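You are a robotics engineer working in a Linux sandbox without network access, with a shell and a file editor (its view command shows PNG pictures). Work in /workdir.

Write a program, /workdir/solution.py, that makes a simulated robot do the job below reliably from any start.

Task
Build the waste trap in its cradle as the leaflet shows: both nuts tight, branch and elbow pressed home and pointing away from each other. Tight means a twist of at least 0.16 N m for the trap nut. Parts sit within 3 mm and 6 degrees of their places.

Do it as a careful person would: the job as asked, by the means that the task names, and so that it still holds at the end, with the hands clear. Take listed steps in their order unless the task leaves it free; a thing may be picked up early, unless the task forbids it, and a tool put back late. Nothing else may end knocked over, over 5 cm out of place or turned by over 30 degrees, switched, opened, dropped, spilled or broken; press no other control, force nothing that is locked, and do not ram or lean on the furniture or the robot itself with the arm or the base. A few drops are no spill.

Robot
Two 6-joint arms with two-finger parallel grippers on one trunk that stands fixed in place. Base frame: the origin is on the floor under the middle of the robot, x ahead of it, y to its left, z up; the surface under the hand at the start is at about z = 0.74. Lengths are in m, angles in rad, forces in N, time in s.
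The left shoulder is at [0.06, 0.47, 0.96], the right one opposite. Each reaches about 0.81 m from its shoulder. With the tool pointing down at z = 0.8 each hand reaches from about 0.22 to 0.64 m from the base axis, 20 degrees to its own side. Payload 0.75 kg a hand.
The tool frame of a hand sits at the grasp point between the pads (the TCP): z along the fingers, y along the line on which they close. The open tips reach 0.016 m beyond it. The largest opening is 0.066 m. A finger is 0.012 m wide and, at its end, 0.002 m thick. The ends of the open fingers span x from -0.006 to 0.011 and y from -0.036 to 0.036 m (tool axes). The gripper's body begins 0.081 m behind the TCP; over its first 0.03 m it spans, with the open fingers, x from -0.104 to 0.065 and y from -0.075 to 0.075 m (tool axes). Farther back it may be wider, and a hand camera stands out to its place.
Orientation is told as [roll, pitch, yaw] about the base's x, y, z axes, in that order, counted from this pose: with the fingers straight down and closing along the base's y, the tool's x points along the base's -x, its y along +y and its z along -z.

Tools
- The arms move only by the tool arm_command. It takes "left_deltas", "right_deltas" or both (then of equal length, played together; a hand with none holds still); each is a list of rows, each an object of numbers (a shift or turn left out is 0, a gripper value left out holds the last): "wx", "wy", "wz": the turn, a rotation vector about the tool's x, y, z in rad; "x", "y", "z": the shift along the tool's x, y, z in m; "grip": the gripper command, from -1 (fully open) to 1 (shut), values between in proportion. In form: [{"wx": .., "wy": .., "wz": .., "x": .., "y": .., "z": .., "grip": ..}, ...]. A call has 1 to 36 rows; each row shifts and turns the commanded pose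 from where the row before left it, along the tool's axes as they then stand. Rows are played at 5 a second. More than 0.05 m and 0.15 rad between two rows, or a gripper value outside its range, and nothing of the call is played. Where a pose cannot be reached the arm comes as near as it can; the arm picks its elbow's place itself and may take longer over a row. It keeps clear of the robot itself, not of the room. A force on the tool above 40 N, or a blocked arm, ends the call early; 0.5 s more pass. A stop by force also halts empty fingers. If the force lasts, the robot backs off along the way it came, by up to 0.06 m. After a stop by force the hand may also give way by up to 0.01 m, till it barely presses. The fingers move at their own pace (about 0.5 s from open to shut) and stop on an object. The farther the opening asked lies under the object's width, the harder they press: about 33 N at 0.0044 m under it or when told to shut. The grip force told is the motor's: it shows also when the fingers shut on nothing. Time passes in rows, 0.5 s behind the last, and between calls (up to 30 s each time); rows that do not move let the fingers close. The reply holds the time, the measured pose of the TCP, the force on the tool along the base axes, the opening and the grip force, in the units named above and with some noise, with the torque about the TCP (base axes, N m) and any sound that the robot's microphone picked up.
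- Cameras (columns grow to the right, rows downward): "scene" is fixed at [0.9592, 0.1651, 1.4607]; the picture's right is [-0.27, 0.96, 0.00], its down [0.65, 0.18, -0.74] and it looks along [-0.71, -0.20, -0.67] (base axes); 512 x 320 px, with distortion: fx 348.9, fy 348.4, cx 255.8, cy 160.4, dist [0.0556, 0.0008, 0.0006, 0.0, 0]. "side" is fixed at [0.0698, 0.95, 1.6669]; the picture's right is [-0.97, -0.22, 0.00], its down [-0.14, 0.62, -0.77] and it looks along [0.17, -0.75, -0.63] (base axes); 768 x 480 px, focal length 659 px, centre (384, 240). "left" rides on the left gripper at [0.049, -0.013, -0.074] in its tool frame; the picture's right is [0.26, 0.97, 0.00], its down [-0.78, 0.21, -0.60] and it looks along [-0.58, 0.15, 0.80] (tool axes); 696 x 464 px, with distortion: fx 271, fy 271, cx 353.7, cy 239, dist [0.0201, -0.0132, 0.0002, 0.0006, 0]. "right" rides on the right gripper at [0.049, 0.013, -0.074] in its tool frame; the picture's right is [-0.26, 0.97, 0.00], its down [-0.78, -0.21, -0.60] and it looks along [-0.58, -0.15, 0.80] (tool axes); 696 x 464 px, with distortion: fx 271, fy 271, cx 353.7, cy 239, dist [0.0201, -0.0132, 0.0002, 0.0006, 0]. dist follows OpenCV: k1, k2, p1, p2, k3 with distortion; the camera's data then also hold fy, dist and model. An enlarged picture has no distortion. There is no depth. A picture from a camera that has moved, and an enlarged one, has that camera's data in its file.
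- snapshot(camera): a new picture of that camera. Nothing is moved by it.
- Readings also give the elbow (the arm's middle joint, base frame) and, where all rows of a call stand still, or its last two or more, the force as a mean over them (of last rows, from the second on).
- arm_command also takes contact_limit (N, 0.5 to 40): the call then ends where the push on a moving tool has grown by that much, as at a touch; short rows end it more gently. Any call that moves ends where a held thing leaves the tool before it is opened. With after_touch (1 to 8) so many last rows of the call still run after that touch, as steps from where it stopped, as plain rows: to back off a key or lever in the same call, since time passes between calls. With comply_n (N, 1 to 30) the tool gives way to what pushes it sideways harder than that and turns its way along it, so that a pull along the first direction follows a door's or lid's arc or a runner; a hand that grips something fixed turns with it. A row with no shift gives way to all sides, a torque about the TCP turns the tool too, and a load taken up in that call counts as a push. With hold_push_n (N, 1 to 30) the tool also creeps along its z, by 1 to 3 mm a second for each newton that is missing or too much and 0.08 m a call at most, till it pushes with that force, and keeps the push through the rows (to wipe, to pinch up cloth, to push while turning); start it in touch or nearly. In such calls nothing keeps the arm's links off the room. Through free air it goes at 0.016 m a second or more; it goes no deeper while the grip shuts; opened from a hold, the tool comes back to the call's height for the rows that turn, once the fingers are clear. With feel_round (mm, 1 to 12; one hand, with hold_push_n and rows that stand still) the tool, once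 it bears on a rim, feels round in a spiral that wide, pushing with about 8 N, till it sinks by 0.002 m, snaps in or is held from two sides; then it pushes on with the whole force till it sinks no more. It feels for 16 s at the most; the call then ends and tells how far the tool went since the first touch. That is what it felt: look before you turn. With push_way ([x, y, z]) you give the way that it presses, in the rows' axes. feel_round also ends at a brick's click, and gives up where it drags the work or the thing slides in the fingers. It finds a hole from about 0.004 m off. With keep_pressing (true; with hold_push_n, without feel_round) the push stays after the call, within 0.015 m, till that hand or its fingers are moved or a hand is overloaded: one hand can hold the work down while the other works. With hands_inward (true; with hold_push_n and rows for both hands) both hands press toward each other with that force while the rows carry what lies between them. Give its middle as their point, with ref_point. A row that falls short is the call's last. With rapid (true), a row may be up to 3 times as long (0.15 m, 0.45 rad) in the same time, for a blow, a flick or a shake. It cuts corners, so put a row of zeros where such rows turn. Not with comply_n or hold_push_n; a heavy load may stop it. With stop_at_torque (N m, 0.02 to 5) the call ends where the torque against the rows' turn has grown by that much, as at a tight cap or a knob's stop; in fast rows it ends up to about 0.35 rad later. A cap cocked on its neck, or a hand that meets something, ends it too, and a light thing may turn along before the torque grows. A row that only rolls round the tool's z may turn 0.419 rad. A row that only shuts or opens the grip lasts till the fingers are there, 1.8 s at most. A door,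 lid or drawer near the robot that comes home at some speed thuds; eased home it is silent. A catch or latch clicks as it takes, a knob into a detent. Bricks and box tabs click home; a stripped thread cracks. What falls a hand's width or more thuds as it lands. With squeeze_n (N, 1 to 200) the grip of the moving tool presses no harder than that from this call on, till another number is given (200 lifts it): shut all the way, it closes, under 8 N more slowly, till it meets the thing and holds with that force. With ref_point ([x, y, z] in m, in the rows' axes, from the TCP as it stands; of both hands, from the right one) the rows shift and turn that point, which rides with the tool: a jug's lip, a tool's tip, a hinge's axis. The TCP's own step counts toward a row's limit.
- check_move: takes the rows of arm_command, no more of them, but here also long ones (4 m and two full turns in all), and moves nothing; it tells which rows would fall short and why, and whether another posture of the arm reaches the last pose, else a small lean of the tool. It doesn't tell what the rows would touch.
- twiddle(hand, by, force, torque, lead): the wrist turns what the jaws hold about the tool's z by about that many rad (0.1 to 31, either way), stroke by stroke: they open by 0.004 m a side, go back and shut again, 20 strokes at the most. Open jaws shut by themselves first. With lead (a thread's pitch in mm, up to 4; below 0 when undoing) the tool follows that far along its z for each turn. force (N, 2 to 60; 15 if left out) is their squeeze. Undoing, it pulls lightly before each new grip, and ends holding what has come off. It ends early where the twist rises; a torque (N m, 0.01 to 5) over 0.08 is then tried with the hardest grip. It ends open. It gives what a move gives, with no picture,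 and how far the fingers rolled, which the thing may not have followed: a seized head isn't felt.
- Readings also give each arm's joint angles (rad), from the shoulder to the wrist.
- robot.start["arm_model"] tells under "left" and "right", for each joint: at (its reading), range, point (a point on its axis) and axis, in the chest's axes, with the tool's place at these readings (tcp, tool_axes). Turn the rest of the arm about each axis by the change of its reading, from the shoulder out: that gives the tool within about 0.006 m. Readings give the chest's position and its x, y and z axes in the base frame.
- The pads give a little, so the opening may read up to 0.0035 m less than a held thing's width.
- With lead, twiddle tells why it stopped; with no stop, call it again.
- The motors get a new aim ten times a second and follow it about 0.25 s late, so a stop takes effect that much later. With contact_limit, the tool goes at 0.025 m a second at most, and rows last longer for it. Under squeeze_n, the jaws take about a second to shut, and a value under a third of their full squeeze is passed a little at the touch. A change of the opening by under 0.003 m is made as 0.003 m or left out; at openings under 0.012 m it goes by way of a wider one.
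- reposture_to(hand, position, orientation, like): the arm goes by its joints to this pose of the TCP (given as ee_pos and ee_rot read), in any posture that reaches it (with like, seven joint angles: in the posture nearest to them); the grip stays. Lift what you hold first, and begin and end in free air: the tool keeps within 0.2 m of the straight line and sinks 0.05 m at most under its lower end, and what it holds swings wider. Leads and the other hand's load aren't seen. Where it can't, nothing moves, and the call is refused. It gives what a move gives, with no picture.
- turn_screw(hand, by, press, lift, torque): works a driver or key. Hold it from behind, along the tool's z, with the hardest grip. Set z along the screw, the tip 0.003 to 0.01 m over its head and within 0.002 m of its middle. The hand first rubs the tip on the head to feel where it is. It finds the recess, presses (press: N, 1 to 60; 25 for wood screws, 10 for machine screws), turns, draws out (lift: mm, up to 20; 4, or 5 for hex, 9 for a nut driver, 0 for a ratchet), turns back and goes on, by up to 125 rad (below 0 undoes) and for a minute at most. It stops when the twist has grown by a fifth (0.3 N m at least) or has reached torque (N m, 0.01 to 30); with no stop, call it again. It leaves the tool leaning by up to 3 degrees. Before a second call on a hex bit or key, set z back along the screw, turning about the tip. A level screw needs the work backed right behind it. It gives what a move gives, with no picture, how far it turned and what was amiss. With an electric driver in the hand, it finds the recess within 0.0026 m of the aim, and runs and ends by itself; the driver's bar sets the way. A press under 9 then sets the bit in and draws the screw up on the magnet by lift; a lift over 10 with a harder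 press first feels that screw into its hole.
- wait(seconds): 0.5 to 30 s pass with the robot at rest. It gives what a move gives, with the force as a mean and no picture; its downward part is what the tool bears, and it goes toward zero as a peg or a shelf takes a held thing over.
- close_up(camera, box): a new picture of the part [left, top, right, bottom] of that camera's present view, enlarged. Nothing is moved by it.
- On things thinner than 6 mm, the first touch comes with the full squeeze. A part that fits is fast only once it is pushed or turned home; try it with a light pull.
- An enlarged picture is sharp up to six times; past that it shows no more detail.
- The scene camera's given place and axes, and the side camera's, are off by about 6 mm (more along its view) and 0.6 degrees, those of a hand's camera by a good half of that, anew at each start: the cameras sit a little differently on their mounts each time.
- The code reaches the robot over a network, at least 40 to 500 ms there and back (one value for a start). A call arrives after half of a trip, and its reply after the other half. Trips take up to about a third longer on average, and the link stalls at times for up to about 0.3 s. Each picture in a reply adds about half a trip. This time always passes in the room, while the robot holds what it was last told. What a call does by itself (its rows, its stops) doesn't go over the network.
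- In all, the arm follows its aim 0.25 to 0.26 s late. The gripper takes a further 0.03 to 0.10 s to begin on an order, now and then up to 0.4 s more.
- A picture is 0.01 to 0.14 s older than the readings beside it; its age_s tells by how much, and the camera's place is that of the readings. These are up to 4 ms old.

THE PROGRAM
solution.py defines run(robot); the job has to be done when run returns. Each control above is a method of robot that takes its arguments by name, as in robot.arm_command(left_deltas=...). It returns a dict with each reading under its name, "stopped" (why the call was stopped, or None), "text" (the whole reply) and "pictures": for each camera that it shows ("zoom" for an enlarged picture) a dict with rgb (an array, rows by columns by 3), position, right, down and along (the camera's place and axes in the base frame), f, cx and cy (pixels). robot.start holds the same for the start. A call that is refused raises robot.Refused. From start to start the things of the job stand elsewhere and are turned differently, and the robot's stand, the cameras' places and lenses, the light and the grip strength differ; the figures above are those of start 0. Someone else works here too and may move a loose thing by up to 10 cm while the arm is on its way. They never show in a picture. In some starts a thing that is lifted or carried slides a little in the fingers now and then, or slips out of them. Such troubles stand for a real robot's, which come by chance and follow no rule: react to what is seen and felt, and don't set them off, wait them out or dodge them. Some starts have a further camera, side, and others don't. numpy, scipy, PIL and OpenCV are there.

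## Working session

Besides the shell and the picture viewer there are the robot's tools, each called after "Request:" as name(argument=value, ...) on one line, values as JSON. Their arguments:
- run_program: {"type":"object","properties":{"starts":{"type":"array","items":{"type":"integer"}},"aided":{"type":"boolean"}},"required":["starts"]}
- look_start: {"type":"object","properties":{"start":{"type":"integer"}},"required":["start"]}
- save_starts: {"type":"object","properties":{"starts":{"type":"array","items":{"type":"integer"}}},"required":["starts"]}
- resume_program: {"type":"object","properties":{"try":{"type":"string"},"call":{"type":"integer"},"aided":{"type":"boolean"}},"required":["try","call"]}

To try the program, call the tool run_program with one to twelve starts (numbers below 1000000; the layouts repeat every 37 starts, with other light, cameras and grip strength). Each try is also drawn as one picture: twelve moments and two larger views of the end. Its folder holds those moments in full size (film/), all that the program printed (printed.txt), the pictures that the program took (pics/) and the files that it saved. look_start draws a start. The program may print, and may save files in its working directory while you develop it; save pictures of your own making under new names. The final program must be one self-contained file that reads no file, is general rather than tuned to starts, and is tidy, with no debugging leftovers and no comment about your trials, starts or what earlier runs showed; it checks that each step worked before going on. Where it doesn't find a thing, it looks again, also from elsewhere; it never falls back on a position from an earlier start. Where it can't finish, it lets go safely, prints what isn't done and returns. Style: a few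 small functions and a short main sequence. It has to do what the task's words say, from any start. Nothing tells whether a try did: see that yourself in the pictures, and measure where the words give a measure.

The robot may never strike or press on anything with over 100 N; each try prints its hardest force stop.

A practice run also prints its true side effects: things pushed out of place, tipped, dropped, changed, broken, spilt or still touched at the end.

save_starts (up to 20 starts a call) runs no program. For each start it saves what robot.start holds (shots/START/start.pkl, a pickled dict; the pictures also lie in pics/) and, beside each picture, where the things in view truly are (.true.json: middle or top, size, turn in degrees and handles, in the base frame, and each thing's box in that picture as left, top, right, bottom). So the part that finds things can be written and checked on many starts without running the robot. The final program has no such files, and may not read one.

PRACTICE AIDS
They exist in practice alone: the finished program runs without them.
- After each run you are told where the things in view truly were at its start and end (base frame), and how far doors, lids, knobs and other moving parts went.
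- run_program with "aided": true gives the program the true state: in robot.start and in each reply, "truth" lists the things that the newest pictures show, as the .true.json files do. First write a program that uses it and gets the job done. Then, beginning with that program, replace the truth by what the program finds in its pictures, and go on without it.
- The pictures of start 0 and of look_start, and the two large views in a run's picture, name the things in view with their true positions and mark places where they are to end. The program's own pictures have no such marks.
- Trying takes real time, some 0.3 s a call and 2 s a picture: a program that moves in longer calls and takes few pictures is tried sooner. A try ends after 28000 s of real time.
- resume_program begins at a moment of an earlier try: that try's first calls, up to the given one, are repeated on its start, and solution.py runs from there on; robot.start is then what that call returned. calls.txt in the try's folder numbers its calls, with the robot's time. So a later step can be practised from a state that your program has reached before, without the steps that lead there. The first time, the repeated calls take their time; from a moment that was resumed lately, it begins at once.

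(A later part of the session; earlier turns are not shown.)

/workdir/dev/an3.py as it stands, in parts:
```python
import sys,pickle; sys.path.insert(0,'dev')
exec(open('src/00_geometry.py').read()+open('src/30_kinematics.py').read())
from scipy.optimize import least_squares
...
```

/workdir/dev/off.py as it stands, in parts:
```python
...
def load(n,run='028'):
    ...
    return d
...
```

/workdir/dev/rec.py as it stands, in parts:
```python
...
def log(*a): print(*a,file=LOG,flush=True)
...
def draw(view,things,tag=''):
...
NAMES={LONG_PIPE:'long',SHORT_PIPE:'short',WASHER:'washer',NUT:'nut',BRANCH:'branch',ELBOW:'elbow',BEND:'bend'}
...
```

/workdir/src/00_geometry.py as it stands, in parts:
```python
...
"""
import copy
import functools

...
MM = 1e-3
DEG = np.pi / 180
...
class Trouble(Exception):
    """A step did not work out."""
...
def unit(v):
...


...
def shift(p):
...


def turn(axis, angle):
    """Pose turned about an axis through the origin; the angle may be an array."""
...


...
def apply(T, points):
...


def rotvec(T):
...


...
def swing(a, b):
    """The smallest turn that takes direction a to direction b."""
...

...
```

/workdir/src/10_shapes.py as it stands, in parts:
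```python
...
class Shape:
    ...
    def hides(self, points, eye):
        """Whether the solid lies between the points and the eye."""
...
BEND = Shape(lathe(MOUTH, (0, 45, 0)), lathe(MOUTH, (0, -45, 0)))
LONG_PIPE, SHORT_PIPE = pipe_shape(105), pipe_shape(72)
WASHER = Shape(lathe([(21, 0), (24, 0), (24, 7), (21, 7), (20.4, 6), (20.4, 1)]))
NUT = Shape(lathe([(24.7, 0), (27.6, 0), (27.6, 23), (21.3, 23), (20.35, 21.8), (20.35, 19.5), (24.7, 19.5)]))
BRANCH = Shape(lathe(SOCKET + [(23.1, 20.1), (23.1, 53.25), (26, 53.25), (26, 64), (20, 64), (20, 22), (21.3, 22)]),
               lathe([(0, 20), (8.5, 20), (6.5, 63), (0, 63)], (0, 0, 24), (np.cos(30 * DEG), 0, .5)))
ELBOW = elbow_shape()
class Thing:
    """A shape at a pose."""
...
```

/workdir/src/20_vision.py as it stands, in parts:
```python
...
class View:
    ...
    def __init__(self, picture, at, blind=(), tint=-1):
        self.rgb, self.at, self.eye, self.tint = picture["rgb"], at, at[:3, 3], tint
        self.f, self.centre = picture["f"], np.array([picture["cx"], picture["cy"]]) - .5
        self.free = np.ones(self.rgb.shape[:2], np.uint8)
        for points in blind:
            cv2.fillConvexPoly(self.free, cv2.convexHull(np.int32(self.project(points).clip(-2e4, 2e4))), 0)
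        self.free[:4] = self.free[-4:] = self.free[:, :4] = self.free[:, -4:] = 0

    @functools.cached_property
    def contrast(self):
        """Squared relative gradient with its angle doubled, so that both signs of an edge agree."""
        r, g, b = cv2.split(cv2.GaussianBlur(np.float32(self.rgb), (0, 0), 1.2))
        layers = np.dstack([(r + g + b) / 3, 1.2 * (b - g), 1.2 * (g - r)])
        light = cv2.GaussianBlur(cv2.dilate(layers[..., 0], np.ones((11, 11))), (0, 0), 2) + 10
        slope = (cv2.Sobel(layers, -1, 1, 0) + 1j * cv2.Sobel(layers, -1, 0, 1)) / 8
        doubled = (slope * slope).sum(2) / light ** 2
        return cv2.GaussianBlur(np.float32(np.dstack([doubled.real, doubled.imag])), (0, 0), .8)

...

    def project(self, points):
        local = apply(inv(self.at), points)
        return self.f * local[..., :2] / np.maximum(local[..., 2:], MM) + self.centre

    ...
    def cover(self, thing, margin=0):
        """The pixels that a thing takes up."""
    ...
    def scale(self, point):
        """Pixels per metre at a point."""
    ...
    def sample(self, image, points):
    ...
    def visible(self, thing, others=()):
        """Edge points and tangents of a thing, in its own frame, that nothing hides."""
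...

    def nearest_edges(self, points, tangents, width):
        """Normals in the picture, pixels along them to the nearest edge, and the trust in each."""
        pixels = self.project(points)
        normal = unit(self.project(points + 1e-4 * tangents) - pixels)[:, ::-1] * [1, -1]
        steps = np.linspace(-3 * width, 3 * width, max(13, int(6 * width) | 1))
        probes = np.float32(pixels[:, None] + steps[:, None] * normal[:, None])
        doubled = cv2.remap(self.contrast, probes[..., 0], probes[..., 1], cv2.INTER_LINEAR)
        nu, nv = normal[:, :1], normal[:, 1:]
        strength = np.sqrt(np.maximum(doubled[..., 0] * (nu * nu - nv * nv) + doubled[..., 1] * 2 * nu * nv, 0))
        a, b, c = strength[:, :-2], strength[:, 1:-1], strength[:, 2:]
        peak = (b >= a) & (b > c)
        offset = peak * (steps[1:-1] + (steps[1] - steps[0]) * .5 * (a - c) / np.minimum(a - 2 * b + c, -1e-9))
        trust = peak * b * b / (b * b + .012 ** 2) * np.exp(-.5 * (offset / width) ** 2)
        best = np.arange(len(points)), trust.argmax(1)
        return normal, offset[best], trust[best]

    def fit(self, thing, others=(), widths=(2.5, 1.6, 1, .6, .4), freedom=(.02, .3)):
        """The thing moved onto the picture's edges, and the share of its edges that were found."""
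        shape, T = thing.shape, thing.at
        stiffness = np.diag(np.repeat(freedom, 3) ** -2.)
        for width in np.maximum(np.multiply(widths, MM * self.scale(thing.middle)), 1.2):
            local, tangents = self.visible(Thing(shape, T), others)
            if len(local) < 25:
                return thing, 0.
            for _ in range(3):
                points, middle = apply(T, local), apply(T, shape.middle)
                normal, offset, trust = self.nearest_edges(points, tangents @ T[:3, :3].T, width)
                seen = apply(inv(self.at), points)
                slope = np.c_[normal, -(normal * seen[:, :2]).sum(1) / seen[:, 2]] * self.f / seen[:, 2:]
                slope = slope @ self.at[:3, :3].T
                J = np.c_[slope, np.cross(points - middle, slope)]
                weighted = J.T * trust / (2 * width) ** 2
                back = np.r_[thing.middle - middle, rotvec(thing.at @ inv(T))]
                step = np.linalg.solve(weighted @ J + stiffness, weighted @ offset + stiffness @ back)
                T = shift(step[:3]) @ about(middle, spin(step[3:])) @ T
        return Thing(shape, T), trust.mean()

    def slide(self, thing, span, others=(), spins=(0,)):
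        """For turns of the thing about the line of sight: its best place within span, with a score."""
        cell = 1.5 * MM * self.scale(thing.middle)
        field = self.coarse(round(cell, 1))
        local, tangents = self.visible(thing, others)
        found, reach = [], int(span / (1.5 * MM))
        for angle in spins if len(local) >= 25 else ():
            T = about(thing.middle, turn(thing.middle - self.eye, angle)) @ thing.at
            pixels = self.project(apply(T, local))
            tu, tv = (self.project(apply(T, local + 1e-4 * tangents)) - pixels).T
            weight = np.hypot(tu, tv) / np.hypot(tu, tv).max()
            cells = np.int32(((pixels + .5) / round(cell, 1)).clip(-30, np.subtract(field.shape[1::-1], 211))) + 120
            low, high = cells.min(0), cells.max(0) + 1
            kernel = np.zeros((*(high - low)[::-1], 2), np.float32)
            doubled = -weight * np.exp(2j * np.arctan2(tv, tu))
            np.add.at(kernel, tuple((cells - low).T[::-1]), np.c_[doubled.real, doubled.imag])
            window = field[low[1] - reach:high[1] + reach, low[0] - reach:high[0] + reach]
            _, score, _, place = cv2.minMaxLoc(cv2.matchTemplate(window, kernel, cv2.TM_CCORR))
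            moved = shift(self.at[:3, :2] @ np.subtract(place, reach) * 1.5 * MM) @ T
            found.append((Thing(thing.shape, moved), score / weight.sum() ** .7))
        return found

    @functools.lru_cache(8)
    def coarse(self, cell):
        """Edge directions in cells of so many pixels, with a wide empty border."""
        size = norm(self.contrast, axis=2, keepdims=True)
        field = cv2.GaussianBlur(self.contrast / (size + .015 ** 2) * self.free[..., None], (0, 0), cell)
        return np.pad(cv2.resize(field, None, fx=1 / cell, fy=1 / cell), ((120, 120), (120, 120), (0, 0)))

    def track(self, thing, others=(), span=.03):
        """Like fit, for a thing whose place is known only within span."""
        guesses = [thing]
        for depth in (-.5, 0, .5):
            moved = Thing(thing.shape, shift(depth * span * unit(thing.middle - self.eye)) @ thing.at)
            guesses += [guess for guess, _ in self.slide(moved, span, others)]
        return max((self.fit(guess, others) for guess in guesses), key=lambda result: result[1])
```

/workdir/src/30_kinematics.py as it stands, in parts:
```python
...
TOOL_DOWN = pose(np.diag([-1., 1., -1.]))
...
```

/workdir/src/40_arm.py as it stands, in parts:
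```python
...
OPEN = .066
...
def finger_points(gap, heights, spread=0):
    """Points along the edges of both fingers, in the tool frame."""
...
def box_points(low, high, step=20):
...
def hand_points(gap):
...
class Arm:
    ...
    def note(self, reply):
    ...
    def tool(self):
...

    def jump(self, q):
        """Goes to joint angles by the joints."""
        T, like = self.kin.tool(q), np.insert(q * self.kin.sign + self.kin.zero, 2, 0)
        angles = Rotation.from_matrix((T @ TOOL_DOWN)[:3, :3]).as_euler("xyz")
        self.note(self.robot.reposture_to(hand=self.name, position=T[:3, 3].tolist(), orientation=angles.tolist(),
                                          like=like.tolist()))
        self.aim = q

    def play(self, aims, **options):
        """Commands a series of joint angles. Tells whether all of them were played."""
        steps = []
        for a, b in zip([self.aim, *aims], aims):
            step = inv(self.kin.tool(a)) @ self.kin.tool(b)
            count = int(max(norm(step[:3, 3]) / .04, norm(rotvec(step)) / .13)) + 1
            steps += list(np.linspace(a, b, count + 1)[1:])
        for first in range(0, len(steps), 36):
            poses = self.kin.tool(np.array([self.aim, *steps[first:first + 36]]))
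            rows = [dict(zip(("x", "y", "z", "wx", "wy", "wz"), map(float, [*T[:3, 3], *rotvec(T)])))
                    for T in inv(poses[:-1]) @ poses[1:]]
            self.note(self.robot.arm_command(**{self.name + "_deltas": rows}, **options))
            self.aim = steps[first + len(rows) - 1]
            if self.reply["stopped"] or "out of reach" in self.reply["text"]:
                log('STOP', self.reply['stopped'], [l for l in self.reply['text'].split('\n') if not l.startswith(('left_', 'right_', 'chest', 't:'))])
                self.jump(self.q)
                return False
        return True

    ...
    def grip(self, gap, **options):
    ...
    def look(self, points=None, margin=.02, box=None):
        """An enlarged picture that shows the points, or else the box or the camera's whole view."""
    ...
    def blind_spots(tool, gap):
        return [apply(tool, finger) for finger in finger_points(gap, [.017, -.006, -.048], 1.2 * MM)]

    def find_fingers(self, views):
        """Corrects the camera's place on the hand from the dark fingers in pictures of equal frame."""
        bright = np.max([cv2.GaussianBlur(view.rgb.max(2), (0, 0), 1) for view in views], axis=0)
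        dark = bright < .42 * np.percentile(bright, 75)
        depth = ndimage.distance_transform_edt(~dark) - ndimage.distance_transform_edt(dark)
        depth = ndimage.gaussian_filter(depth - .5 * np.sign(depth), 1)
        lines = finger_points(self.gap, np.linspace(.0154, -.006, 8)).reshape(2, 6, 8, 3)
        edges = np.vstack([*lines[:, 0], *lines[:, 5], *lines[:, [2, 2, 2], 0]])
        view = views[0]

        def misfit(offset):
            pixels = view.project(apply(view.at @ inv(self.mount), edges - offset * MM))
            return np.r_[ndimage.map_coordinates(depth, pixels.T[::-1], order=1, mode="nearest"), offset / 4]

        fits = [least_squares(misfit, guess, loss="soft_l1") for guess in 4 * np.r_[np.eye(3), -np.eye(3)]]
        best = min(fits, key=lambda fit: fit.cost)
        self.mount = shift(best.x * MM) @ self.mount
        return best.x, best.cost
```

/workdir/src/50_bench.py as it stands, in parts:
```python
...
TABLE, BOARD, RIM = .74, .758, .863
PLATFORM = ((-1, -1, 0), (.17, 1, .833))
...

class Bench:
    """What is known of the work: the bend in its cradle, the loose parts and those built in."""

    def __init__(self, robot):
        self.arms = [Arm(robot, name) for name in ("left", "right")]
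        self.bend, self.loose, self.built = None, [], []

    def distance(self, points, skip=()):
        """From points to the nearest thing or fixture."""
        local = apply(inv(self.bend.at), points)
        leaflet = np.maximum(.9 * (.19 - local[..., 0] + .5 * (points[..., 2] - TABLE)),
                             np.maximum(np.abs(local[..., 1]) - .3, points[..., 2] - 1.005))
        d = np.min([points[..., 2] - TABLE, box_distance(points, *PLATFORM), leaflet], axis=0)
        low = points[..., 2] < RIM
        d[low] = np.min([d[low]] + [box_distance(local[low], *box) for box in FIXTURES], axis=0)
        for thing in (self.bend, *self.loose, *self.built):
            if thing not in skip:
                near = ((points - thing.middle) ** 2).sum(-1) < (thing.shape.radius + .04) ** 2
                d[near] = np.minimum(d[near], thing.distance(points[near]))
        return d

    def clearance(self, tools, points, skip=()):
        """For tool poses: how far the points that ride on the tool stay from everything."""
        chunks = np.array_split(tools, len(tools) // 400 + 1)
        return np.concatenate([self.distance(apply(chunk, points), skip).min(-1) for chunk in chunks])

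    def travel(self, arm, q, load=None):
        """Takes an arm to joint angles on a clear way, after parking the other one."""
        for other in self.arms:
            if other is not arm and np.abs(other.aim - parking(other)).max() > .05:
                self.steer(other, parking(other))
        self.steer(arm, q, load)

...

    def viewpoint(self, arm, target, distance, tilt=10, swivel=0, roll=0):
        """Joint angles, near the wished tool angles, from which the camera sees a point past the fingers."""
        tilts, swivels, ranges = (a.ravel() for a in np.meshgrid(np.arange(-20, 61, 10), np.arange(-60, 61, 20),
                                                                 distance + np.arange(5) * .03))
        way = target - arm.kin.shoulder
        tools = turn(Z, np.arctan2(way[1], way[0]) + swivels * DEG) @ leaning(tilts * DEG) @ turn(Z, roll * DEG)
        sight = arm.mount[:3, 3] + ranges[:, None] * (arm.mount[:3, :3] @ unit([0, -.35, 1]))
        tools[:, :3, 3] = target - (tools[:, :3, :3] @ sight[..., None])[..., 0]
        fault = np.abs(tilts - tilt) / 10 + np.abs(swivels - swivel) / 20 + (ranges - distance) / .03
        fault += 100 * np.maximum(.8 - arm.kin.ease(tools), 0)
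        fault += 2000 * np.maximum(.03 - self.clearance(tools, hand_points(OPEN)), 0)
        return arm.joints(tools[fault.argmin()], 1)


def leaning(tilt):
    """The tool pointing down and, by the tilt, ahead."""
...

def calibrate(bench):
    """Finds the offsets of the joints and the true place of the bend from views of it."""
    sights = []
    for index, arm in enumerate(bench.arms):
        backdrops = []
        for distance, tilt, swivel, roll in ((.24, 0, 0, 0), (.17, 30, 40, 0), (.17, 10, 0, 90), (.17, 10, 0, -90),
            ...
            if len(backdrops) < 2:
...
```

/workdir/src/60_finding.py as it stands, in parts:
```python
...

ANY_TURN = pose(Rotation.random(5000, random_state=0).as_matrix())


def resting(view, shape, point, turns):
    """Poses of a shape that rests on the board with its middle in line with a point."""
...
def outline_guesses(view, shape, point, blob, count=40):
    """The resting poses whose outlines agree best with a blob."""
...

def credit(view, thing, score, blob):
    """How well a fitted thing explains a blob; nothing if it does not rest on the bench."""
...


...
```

View /tmp/m.png

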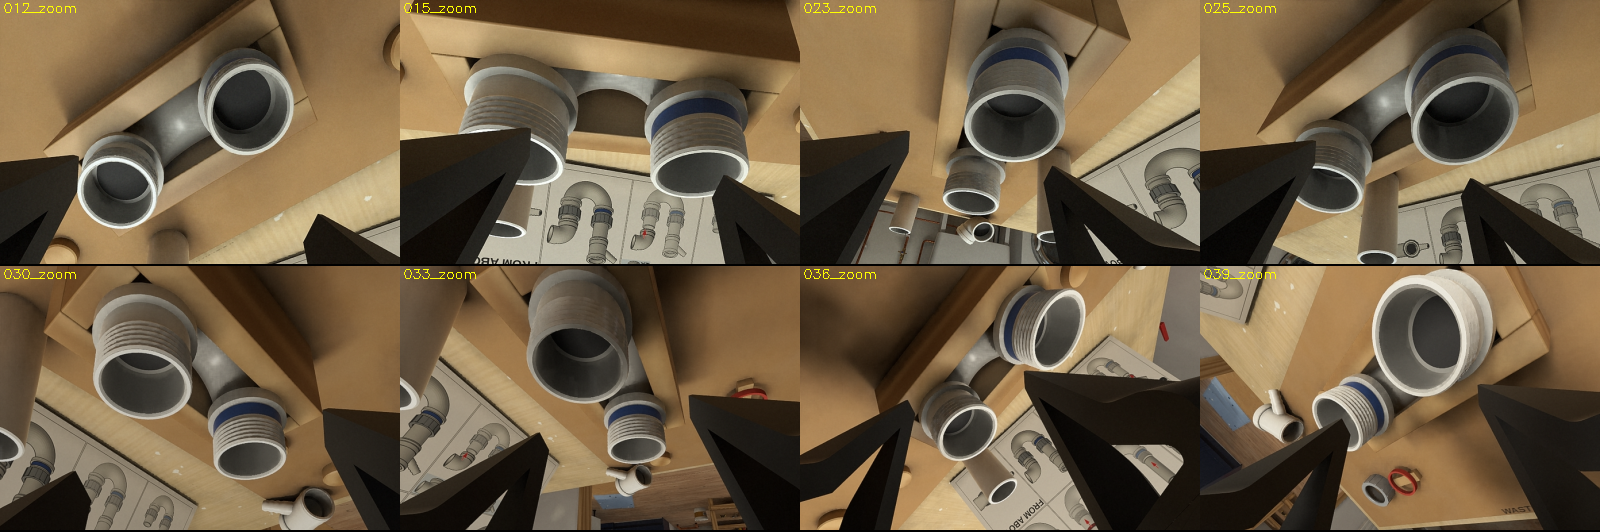

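```bash
cd /workdir; python3 - <<'E'
s=open('src/00_geometry.py').read().replace('import copy\n','import collections\n'); open('src/00_geometry.py','w').write(s)
s=open('src/20_vision.py').read()
a=s.index('    @functools.cached_property\n    def of_red'); b=s.index('    def project(')
s=s[:a]+'''    @functools.lru_cache(4)
    def edges(self, red):
        """The contrast, or only that of red things."""
        return self.contrast * cv2.dilate(self.red, np.ones((7, 7)))[..., None] if red else self.contrast

'''+s[b:]
s=s.replace('''    def nearest_edges(self, points, tangents, width):
        """Normals in the picture, pixels along them to the nearest edge, and the trust in each."""
        pixels = self.project(points)
        normal = unit(self.project(points + 1e-4 * tangents) - pixels)[:, ::-1] * [1, -1]
''','''    def nearest_edges(self, thing, points, tangents, width):
        """Normals in the picture, pixels along them to the nearest edge, and the trust in each."""
        pixels = self.project(apply(thing.at, points))
        normal = unit(self.project(apply(thing.at, points + 1e-4 * tangents)) - pixels)[:, ::-1] * [1, -1]
''')
s=s.replace("cv2.remap(self.contrast,","cv2.remap(self.edges(thing.shape is WASHER),")
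s=s.replace("self.nearest_edges(points, tangents @ T[:3, :3].T, width)","self.nearest_edges(Thing(shape, T), local, tangents, width)")
s=s.replace("field = self.coarse(round(cell, 1))","field = self.coarse(round(cell, 1), thing.shape is WASHER)")
s=s.replace("def coarse(self, cell):","def coarse(self, cell, red):").replace("size = norm(self.contrast,","size = norm(self.edges(red),").replace("cv2.GaussianBlur(self.contrast / (size","cv2.GaussianBlur(self.edges(red) / (size")
s=s[:s.index('    def track(')]+'''    def track(self, thing, others=(), span=.03):
        """Like fit, for a thing whose place is known only within span."""
        results = [self.fit(thing, others)]
        for depth in (0, -.5, .5):
            moved = Thing(thing.shape, shift(depth * span * unit(thing.middle - self.eye)) @ thing.at)
            for guess, _ in best_of(self.slide(moved, span, others, (0, -.07, .07)), 1):
                results.append(self.refine(guess, others))
        return best_of(results, 1)[0]

    def refine(self, thing, others=()):
        """Like fit, from a rougher guess."""
        return self.fit(self.fit(thing, others, (4, 2.5, 1.6))[0], others)

    def roll(self, thing, others=()):
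        """A branch turned about its axis to where its spigot is seen."""
        def merit(guess):
            points, tangents = self.visible(guess, others)
            spigot = norm(points[:, :2], axis=1) > .028
            if spigot.sum() < 3:
                return 0
            width = max(1.5 * MM * self.scale(guess.middle), 1.2)
            pale = self.sample(self.paleness, apply(guess.at, points[spigot] * [.9, .3, 1])) > .4
            return (self.nearest_edges(guess, points[spigot], tangents[spigot], width)[2] + pale - 1).sum()

        guesses = [Thing(BRANCH, thing.at @ turn(Z, angle)) for angle in np.arange(0, 360, 5) * DEG]
        return self.fit(max(guesses, key=merit), others)

    def share(self, thing, others=()):
        """How much of a thing nothing hides."""
        return len(self.visible(thing, others)[0]) / len(thing.shape.edges(apply(inv(thing.at), self.eye)))


def best_of(results, count):
    return sorted(results, key=lambda result: -result[1])[:count]

'''
open('src/20_vision.py','w').write(s)

s=open('src/40_arm.py').read()
a=s.index('    def jump('); b=s.index('    def play(')
s=s[:a]+'''    def jump(self, q, splits=3):
        """Goes to joint angles by the joints, in shorter hops if need be."""
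        T, like = self.kin.tool(q), np.insert(q * self.kin.sign + self.kin.zero, 2, 0)
        angles = Rotation.from_matrix((T @ TOOL_DOWN)[:3, :3]).as_euler("xyz")
        try:
            self.note(self.robot.reposture_to(hand=self.name, position=T[:3, 3].tolist(), orientation=angles.tolist(),
                                              like=like.tolist()))
        except self.robot.Refused as refusal:
            log('REFUSED', refusal, T[:3, 3], q)
            if not splits:
                raise Trouble(f"the {self.name} arm can't go there: {refusal}")
            self.jump((self.q + q) / 2, splits - 1)
            return self.jump(q, splits - 1)
        self.aim = q
        if self.reply["stopped"]:
            self.aim = self.q
            raise Trouble(self.reply["stopped"])

'''+s[b:]
s=s.replace("self.jump(self.q)\n","self.jump(self.q, 0)\n")
s=s.replace('''        self.mount = shift(best.x * MM) @ self.mount
        return best.x, best.cost
''','''        self.mount = shift(best.x * MM) @ self.mount
        log('fingers', best.x, best.cost)
''')
s=s.replace('''        return [apply(tool, finger) for finger in finger_points(gap, [.017, -.006, -.048], 1.2 * MM)]''','''        return [apply(tool, finger) for finger in finger_points(gap, [.017, -.006, -.048], 1.2 * MM)]''')
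open('src/40_arm.py','w').write(s)

s=open('src/50_bench.py').read()
s=s[:s.index('def calibrate(')].rstrip()+'\n\n'
s=s.replace('''class Bench:''','''PARTS = [LONG_PIPE, SHORT_PIPE, WASHER, WASHER, NUT, NUT, BRANCH, ELBOW]


class Bench:''').replace('''* MM


PARTS''','''* MM
PARTS''')
s=s.replace('''        self.bend, self.loose, self.built = None, [], []
''','''        self.bend, self.loose, self.built = Thing(BEND, shift([.47, 0, RIM])), [], []

    def things(self, *but):
        return [thing for thing in (self.bend, *self.loose, *self.built) if thing not in but]

    def missing(self):
        known = [thing.shape for thing in self.things()]
        return [shape for shape in dict.fromkeys(PARTS) if known.count(shape) < PARTS.count(shape)]

    def around(self, thing, *but):
        """The things that may hide a thing."""
        return [other for other in self.things(thing, *but) if norm(other.middle - thing.middle) < .16]
''')
s=s.replace('''        for thing in (self.bend, *self.loose, *self.built):
            if thing not in skip:
                near = ((points - thing.middle) ** 2).sum(-1) < (thing.shape.radius + .04) ** 2
                d[near] = np.minimum(d[near], thing.distance(points[near]))
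''','''        for thing in self.things(*skip):
            near = ((points - thing.middle) ** 2).sum(-1) < (thing.shape.radius + .04) ** 2
            d[near] = np.minimum(d[near], thing.distance(points[near]))
''')
s=s.replace('''    def travel(''','''    def shaded(self, eyes, target):
        """For camera places: whether things stand in the way to a point."""
        way = eyes - target
        points = target + unit(way)[:, None] * np.arange(.045, .16, .01)[:, None].clip(0, norm(way, axis=1)[:, None, None])
        return self.distance(points).min(1) < .012

    def travel(''')
s=s.replace('''        fault += 2000 *''','''        fault += 6 * self.shaded(apply(tools, arm.mount[:3, 3]), target)
        fault += 2000 *''')
s=s.replace('''    def viewpoint(self, arm, target''','''    def nearest_arm(self, point):
        return min(self.arms, key=lambda arm: norm(arm.kin.shoulder - point))

    def viewpoint(self, arm, target''')
open('src/50_bench.py','w').write(s)

s=open('src/60_finding.py').read()
s=s[:s.index('def credit(')]+'''def credit(view, thing, score, blob, known):
    """How well a fitted thing explains a blob; nothing if it does not rest on the bench."""
    lowest = apply(thing.at, thing.shape.skin)[:, 2].min()
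    covered = (view.cover(thing) & blob).sum() / max(blob.sum(), 1)
    rests = TABLE - .012 < lowest < BOARD + .022
    return score * min(covered / .85, 1) * min(view.share(thing, known) / .7, 1) * rests


def identify(view, point, shapes, known):
    """Which of the shapes makes the blob at a point, and how it lies."""
    found = blobs(view, known, WASHER in shapes)
    if not found:
        return None
    point, blob = min(found, key=lambda blob: norm(blob[0] - point))
    results = []
    for lying in (False, True):
        for shape in shapes:
            if lying:
                guesses = best_of([result for guess in outline_guesses(view, shape, point, blob)
                                   for result in view.slide(guess, .006, known, (-.12, 0, .12))], 8)
            else:
                upright = resting(view, shape, point, np.eye(4)[None])[0]
                guesses = view.slide(Thing(shape, upright), .06, known)
                guesses += [result for guess, _ in guesses for result in view.slide(guess, .02, known)]
            for guess, _ in guesses:
                thing, score = view.refine(guess, known)
                results.append((thing, credit(view, thing, score, blob, known)))
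        for thing, score in best_of(results, 1):
            log('identify', lying, point, [(NAMES[t.shape], round(c, 2)) for t, c in best_of(results, 4)])
            if score > (.47 if lying else .63):
                return view.roll(thing, known)[0] if thing.shape is BRANCH else thing
    return None


def blobs(view, known, red):
    """Pale or red patches over the table that nothing known explains: their places and pixels."""
    pixels = np.dstack(np.meshgrid(*map(np.arange, view.free.shape[::-1])))
    ground = view.ground(pixels, BOARD)
    ahead, across, _ = np.moveaxis(apply(inv(known[0].at), ground), -1, 0)
    area = ((ground - view.eye) @ view.at[:3, 2] / view.f) ** 2
    mask = view.red.copy() if red else np.uint8(view.paleness > .5)
    mask &= (view.ground(pixels, PLATFORM[1][2])[..., 0] > PLATFORM[1][0] + .008) & (np.abs(across) < .5) & (ahead > -.3)
    labels = cv2.connectedComponents(mask)[1]
    beyond, cut = (np.bincount(labels.ravel(), weights.ravel())[labels] for weights in (
        area * (ahead > .2), 1 - cv2.erode(view.free, np.ones((3, 3)))))
    mask &= ~((beyond > np.where(cut > 0, 5e-4, 6e-3)) & (ahead > .14))
    cv2.fillConvexPoly(mask, cv2.convexHull(np.int32(view.project(apply(known[0].at, BEND_BELLY)).clip(-2e4, 2e4))), 0)
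    for thing in known:
        mask &= 1 - view.cover(thing, 3 * MM)
    count, labels = cv2.connectedComponents(mask if red else cv2.morphologyEx(mask, cv2.MORPH_OPEN, np.ones((3, 3))))
    sizes = np.bincount(labels.ravel(), area.ravel(), count)
    return [(view.ground(pixels[labels == i].mean(0), BOARD + .025), np.uint8(labels == i))
            for i in 1 + np.argsort(-sizes[1:]) if sizes[i] > 1.5e-4]


def relook(bench, arm, thing, span=.03):
    """Corrects a thing's pose from a new picture. Tells whether it is there, or None if it is hidden."""
    view, others = arm.look(apply(thing.at, thing.shape.skin), span * .7 + .006), bench.around(thing)
    if view.share(thing, others) < .3:
        return None
    seen, score = view.track(thing, others, span)
    if thing.shape is BRANCH:
        seen, score = view.roll(seen, others)
    there = is_real(view, seen, score)
    log('relook', NAMES[thing.shape], there, '%.2f' % score, (seen.middle - thing.middle) * 1e3, seen.middle * 1e3); draw(view, [seen], 'relook')
    if there:
        thing.at = seen.at
    return there


def is_real(view, thing, score):
    """Whether a fit is good and has its shape's colour."""
    pixels = (view.cover(thing) & view.free) > 0
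    coloured = view.red if thing.shape is WASHER else view.paleness > .35
    return bool(score > .45 and pixels.any() and coloured[pixels].mean() > .1)


def inspect(bench, spot, distance=.27, swivel=0, arm=None):
    """Looks at a spot, forgets the parts that have left it, and makes out those that are new there."""
    arm = arm or bench.nearest_arm(spot)
    arm.grip(OPEN)
    bench.travel(arm, bench.viewpoint(arm, spot, distance, 0, swivel))
    for thing in list(bench.loose):
        if norm(thing.middle - spot) < .1 and relook(bench, arm, thing) is False:
            bench.loose.remove(thing)
    if not bench.missing():
        return
    view = arm.look(box=WIDE); draw(view, bench.things(), 'wide')
    for red in (True, False):
        for point, _ in blobs(view, bench.things(), red):
            shapes = [shape for shape in bench.missing() if (shape is WASHER) == red]
            if shapes and norm(point - spot) < .16:
                zoom = arm.look(point + .06 * np.r_[np.eye(3), -np.eye(3)], .015)
                thing = identify(zoom, point, shapes, bench.things()); draw(zoom, [thing] if thing else [], 'ident')
                if thing and all(other.distance(apply(thing.at, thing.shape.skin)).min() > -.002 or
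                                 norm(other.middle - thing.middle) > .035 for other in bench.things()):
                    bench.loose.append(thing)


def survey(bench, start, enough=lambda: False):
    """Looks over the bench, outward from a point and then from other sides, till all parts are known."""
    spots = [apply(bench.bend.at, [x, y, -.085]) for x in (-.14, -.02, .1) for y in (-.3, -.1, .1, .3)]
    for swivel, distance in ((0, .3), (40, .24), (-40, .24)):
        if enough():
            return
        queue, spot = list(spots), start
        while queue and bench.missing():
            spot = queue.pop(int(np.argmin([norm((other - spot) * [1, 2, 1]) for other in queue])))
            inspect(bench, spot, distance, swivel)


def locate(bench, shape, near):
    """A loose part of a shape, freshly seen; the one nearest to a point if there are two."""
    def loose():
        return sorted((thing for thing in bench.loose if thing.shape is shape), key=lambda t: norm(t.middle - near))

    for _ in range(3):
        survey(bench, near, loose)
        if not loose():
            break
        thing = loose()[0]
        inspect(bench, thing.middle, .2)
        if thing in bench.loose:
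            return thing
        near = thing.middle
    raise Trouble("it is nowhere to be seen")


def find_bend(bench):
    """Finds the bend in wide pictures of the bench, roughly."""
    for y in (.07, -.07, .2, -.2):
        spot = np.array([.47, y, .82])
        arm = bench.nearest_arm(spot)
        bench.travel(arm, bench.viewpoint(arm, spot, .33))
        view = arm.look(box=WIDE)
        guesses = [result for x in np.arange(.34, .68, .08) for y in np.arange(-.28, .3, .08) for result in
                   view.slide(Thing(BEND, shift([x, y, RIM])), .045, spins=(-.3, -.15, 0, .15, .3))]
        for guess, _ in best_of(guesses, 4):
            view = arm.look(apply(guess.at, BEND.skin), .04)
            seen, score = view.track(guess)
            log('find bend', score, view.share(seen), seen.at[:3, 3]); draw(view, [seen], 'bend')
            if score > .62 and view.share(seen) > .7 and seen.at[2, 2] > .98 and abs(seen.at[2, 3] - RIM) < .03:
                bench.bend.at = shift([*seen.at[:2, 3], RIM]) @ turn(Z, np.arctan(seen.at[1, 0] / seen.at[0, 0]))
                return
    raise Trouble("the bend is nowhere to be seen")


def calibrate(bench):
    """Finds the offsets of the joints and the true place of the bend. Tells on which side its blue band is."""
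    sights, blue = [], np.zeros(2)
    for arm in bench.arms:
        backdrops = []
        for distance, tilt, swivel, roll in ((.24, 0, 0, 0), (.17, 30, 40, 0), (.17, 10, 0, 90), (.17, 10, 0, -90),
                                             (.17, 30, -40, 0), (.15, 20, 0, 0)):
            bench.travel(arm, bench.viewpoint(arm, bench.bend.middle, distance, tilt, swivel, roll))
            if len(backdrops) < 2:
                backdrops.append(arm.look(box=(150, 140, 546, 404)))
                if len(backdrops) == 2:
                    arm.find_fingers(backdrops)
            view = arm.look(apply(bench.bend.at, BEND.skin), .03)
            seen, score = view.track(bench.bend, span=.04)
            log('bend', score, (seen.at[:3, 3] - bench.bend.at[:3, 3]) * 1e3)
            if score > .62:
                sights.append((arm, arm.q, inv(view.at) @ seen.at))
                adjust(bench, sights)
                for i, y in enumerate((.045, -.045)):
                    band = apply(seen.at, [0, y, -.025])
                    blue[i] += view.sample(view.paleness, band + .024 * unit((view.eye - band) * [1, 1, 0]))
    log('blue', blue)
    if len(sights) < 6:
        raise Trouble("the bend can't be seen well enough")
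    return 1 if blue[0] > blue[1] else -1


def adjust(bench, sights):
    """Sets the joint offsets and the bend's pose that agree best with all sights of it."""
    def misfit(x):
        bias, bend = dict(zip(bench.arms, x[:12].reshape(2, 6))), shift(x[12:15]) @ turn(Z, x[15])
        errors = np.array([inv(bend) @ arm.kin.tool(q + bias[arm]) @ arm.mount @ seen for arm, q, seen in sights])
        return np.r_[errors[:, :3, 3].ravel() / MM, rotvec(errors).ravel() / (.5 * DEG),
                     x[:12] / np.tile([.015, .008, .012, .04, .025, .04], 2), (x[14] - RIM) / .002]

    x = np.r_[np.zeros(12), bench.bend.at[:3, 3], 0]
    fit = least_squares(misfit, x, loss="soft_l1", x_scale=.01); x = fit.x
    if len(sights) > 10: log('calib', x * 1e3, np.sqrt(np.mean(fit.fun ** 2)))
    bench.arms[0].bias, bench.arms[1].bias = x[:12].reshape(2, 6)
    bench.bend.at = shift(x[12:15]) @ turn(Z, x[15])

'''
s=s.replace('''random_state=0).as_matrix())
''','''random_state=0).as_matrix())
WIDE = (90, 0, 606, 344)
BEND_BELLY = box_points((-22, -60, -70), (22, 60, -38))
''')
open('src/60_finding.py','w').write(s)
E
cat > src/70_planning.py <<'E'

# ---------------------------------------------------------------- choosing a grasp

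# A part meets its base at the pose `entry` (in the base's frame), and the hand carries it `depth` farther.
Seat = collections.namedtuple("Seat", "base entry depth")
Grasp = collections.namedtuple("Grasp", "arm at width wrist")

AROUND = turn(Z, np.arange(0, 360, 15) * DEG)
BACK = shift(-.045 * Z)
PAD = np.array([3, 0, 5]) * MM
OPENING = {LONG_PIPE: .058, SHORT_PIPE: .058, WASHER: .016, NUT: OPEN, BRANCH: OPEN, ELBOW: OPEN}
STATIONS = {  # round stretches that the pads can hold: middle, axis, diameter, turns about the axis
    LONG_PIPE: [((0, 0, 84), Z, 40, AROUND)], SHORT_PIPE: [((0, 0, 53), Z, 40, AROUND)],
    NUT: [((0, 0, 15), Z, 56, AROUND)],
    BRANCH: [((0, 0, 12), Z, 50, AROUND), ((0, 0, 32), Z, 46, AROUND), ((0, 0, 57), Z, 52, AROUND)],
    ELBOW: [((0, 0, 12), Z, 50, AROUND), ((35, 0, 46), X, 48, AROUND), ((8, 0, 38), Z, 45, AROUND[::12])]}


@functools.cache
def grasps(shape):
    """Tool poses in a part's frame at which the fingers can take it, and the part's width at each."""
    if shape is WASHER:
        tilts = np.arange(-30, 46, 7.5) * DEG
        corner = np.outer(4.2 + 2.5 * np.tanh(4 * tilts), X) * MM + .016 * Z
        pinches = np.concatenate([shift([0, y, .0042]) @ leaning(tilts) @ shift(-corner) for y in (.0222, -.0222)])
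        poses = (AROUND[:, None] @ pinches).reshape(-1, 4, 4)
        return poses, np.full(len(poses), .0036)
    poses, widths = [], []
    for middle, axis, width, turns in STATIONS[shape]:
        tools = (shift(np.multiply(middle, MM)) @ swing(Z, axis) @ turns[:, None]
                 @ leaning(np.arange(-180, 180, 7.5) * DEG) @ shift(-PAD)).reshape(-1, 4, 4)
        tools = tools[shape.distance(apply(tools, hand_points((width + 2) * MM))).min(1) > 0]
        for back in (0, .012, .024, .036):
            tools = tools[shape.distance(apply(tools, hand_points(OPENING[shape]) - back * Z)).min(1) > .0025]
        poses.append(tools)
        widths += [width * MM] * len(tools)
    return np.concatenate(poses), np.array(widths)


def trouble_of(bench, arm, stages, gap, target, skip=()):
    """For series of tool poses (stages x options): how awkward each is, and the wrist's better bend."""
    ease = np.array([arm.kin.ease(stages, wrist).min(0) for wrist in (1, -1)])
    cost = np.where(ease.max(0) > .15, 3 * (1 - ease.max(0).clip(0, 1.2) / 1.2) ** 2, np.inf)
    for stage in stages[:2]:
        reached = np.isfinite(cost)
        if reached.any():
            room = bench.clearance(stage[reached], hand_points(gap), skip, slack=.008)
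            cost[reached] += np.where(room > -.002, ((.012 - room).clip(0) / .007) ** 2, np.inf)
    reached = np.isfinite(cost)
    cost[reached] += 1.5 * bench.shaded(apply(stages[0][reached], arm.mount[:3, 3]), target)
    return cost, 1 - 2 * ease.argmax(0)


def placing(bench, arm, shape, grasp, seat, skip=()):
    """For grasps: how awkward the best way to the seat is, with the tool's pose at the entry and its wrist."""
    entry = seat.base.at @ seat.entry
    tools = (entry @ AROUND[:, None] @ grasp).reshape(-1, 4, 4)
    deep = shift(-seat.depth * Z) @ tools
    cost, wrist = trouble_of(bench, arm, np.array([deep, deep @ BACK, shift(.02 * Z) @ tools]), OPENING[shape],
                             entry[:3, 3], skip + (seat.base,) * (shape is WASHER))
    cost = cost.reshape(len(AROUND), -1) + (shape in (BRANCH, ELBOW)) * .3 * (1 - AROUND[:, :1, 0])
    best = cost.argmin(0) * len(grasp) + np.arange(len(grasp))
    return cost.min(0), tools[best], wrist[best]


def plan(bench, thing, seat):
    """The arm and grasp that suit both the part where it lies and its seat."""
    poses, widths = grasps(thing.shape)
    tilts = np.arctan2(-poses[:, 2, 0], -poses[:, 2, 2])
    tools, options = thing.at @ poses, []
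    for arm in bench.arms:
        cost, wrist = trouble_of(bench, arm, np.array([tools, tools @ BACK, shift(.03 * Z) @ tools]),
                                 OPENING[thing.shape], thing.middle, (thing,))
        cost += np.sqrt(1 + ((tilts - 12 * DEG) / (20 * DEG)) ** 2) * .5 + .6 * (tilts < 0)
        chosen = [i for i in np.argsort(cost)[:100] if np.isfinite(cost[i])]
        if chosen:
            cost = cost[chosen] + placing(bench, arm, thing.shape, poses[chosen], seat, (thing,))[0]
            i = chosen[cost.argmin()]
            options.append((Grasp(arm, poses[i], widths[i], wrist[i]), -cost.min()))
    for grasp, merit in best_of(options, 1):
        log('plan', NAMES[thing.shape], grasp.arm.name, 'cost %.1f' % -merit, 'pitch %.0f' % (np.arctan2(-grasp.at[2, 0], -grasp.at[2, 2]) / DEG), 'lean %.0f' % (np.arccos(-(thing.at @ grasp.at)[2, 2]) / DEG), apply(grasp.at, PAD) * 1e3, grasp.wrist)
        if np.isfinite(merit):
            return grasp
    raise Trouble("no hand can take it to its seat")

E
python3 - <<'E'
s=open('/workdir/src/50_bench.py').read()
a=s.index('    def clearance('); b=s.index('    def shaded(')
s=s[:a]+'''    def clearance(self, tools, points, skip=(), slack=0):
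        """For tool poses: how far the points that ride on it stay from everything, less some slack for its body."""
        chunks, slack = np.array_split(tools, len(tools) // 400 + 1), slack * (-points[:, 2] / .06).clip(0, 1)
        return np.concatenate([(self.distance(apply(chunk, points), skip) - slack).min(-1) for chunk in chunks])

'''+s[b:]
open('/workdir/src/50_bench.py','w').write(s)
E
python3 -V; python3 -c "import json;d=json.load(open('/workdir/shots/3/pics/000_scene.true.json'));print(type(d), (d if isinstance(d,list) else list(d.values()))[5:6])" ; ls shots/3 shots/3/pics
```

```text
Python 3.13.15
<class 'dict'> []
shots/3:
pics
start.pkl

shots/3/pics:
000_left.json
000_left.png
000_left.true.json
000_right.json
000_right.png
000_right.true.json
000_scene.json
000_scene.png
000_scene.true.json
000_side.json
000_side.png
000_side.true.json
```

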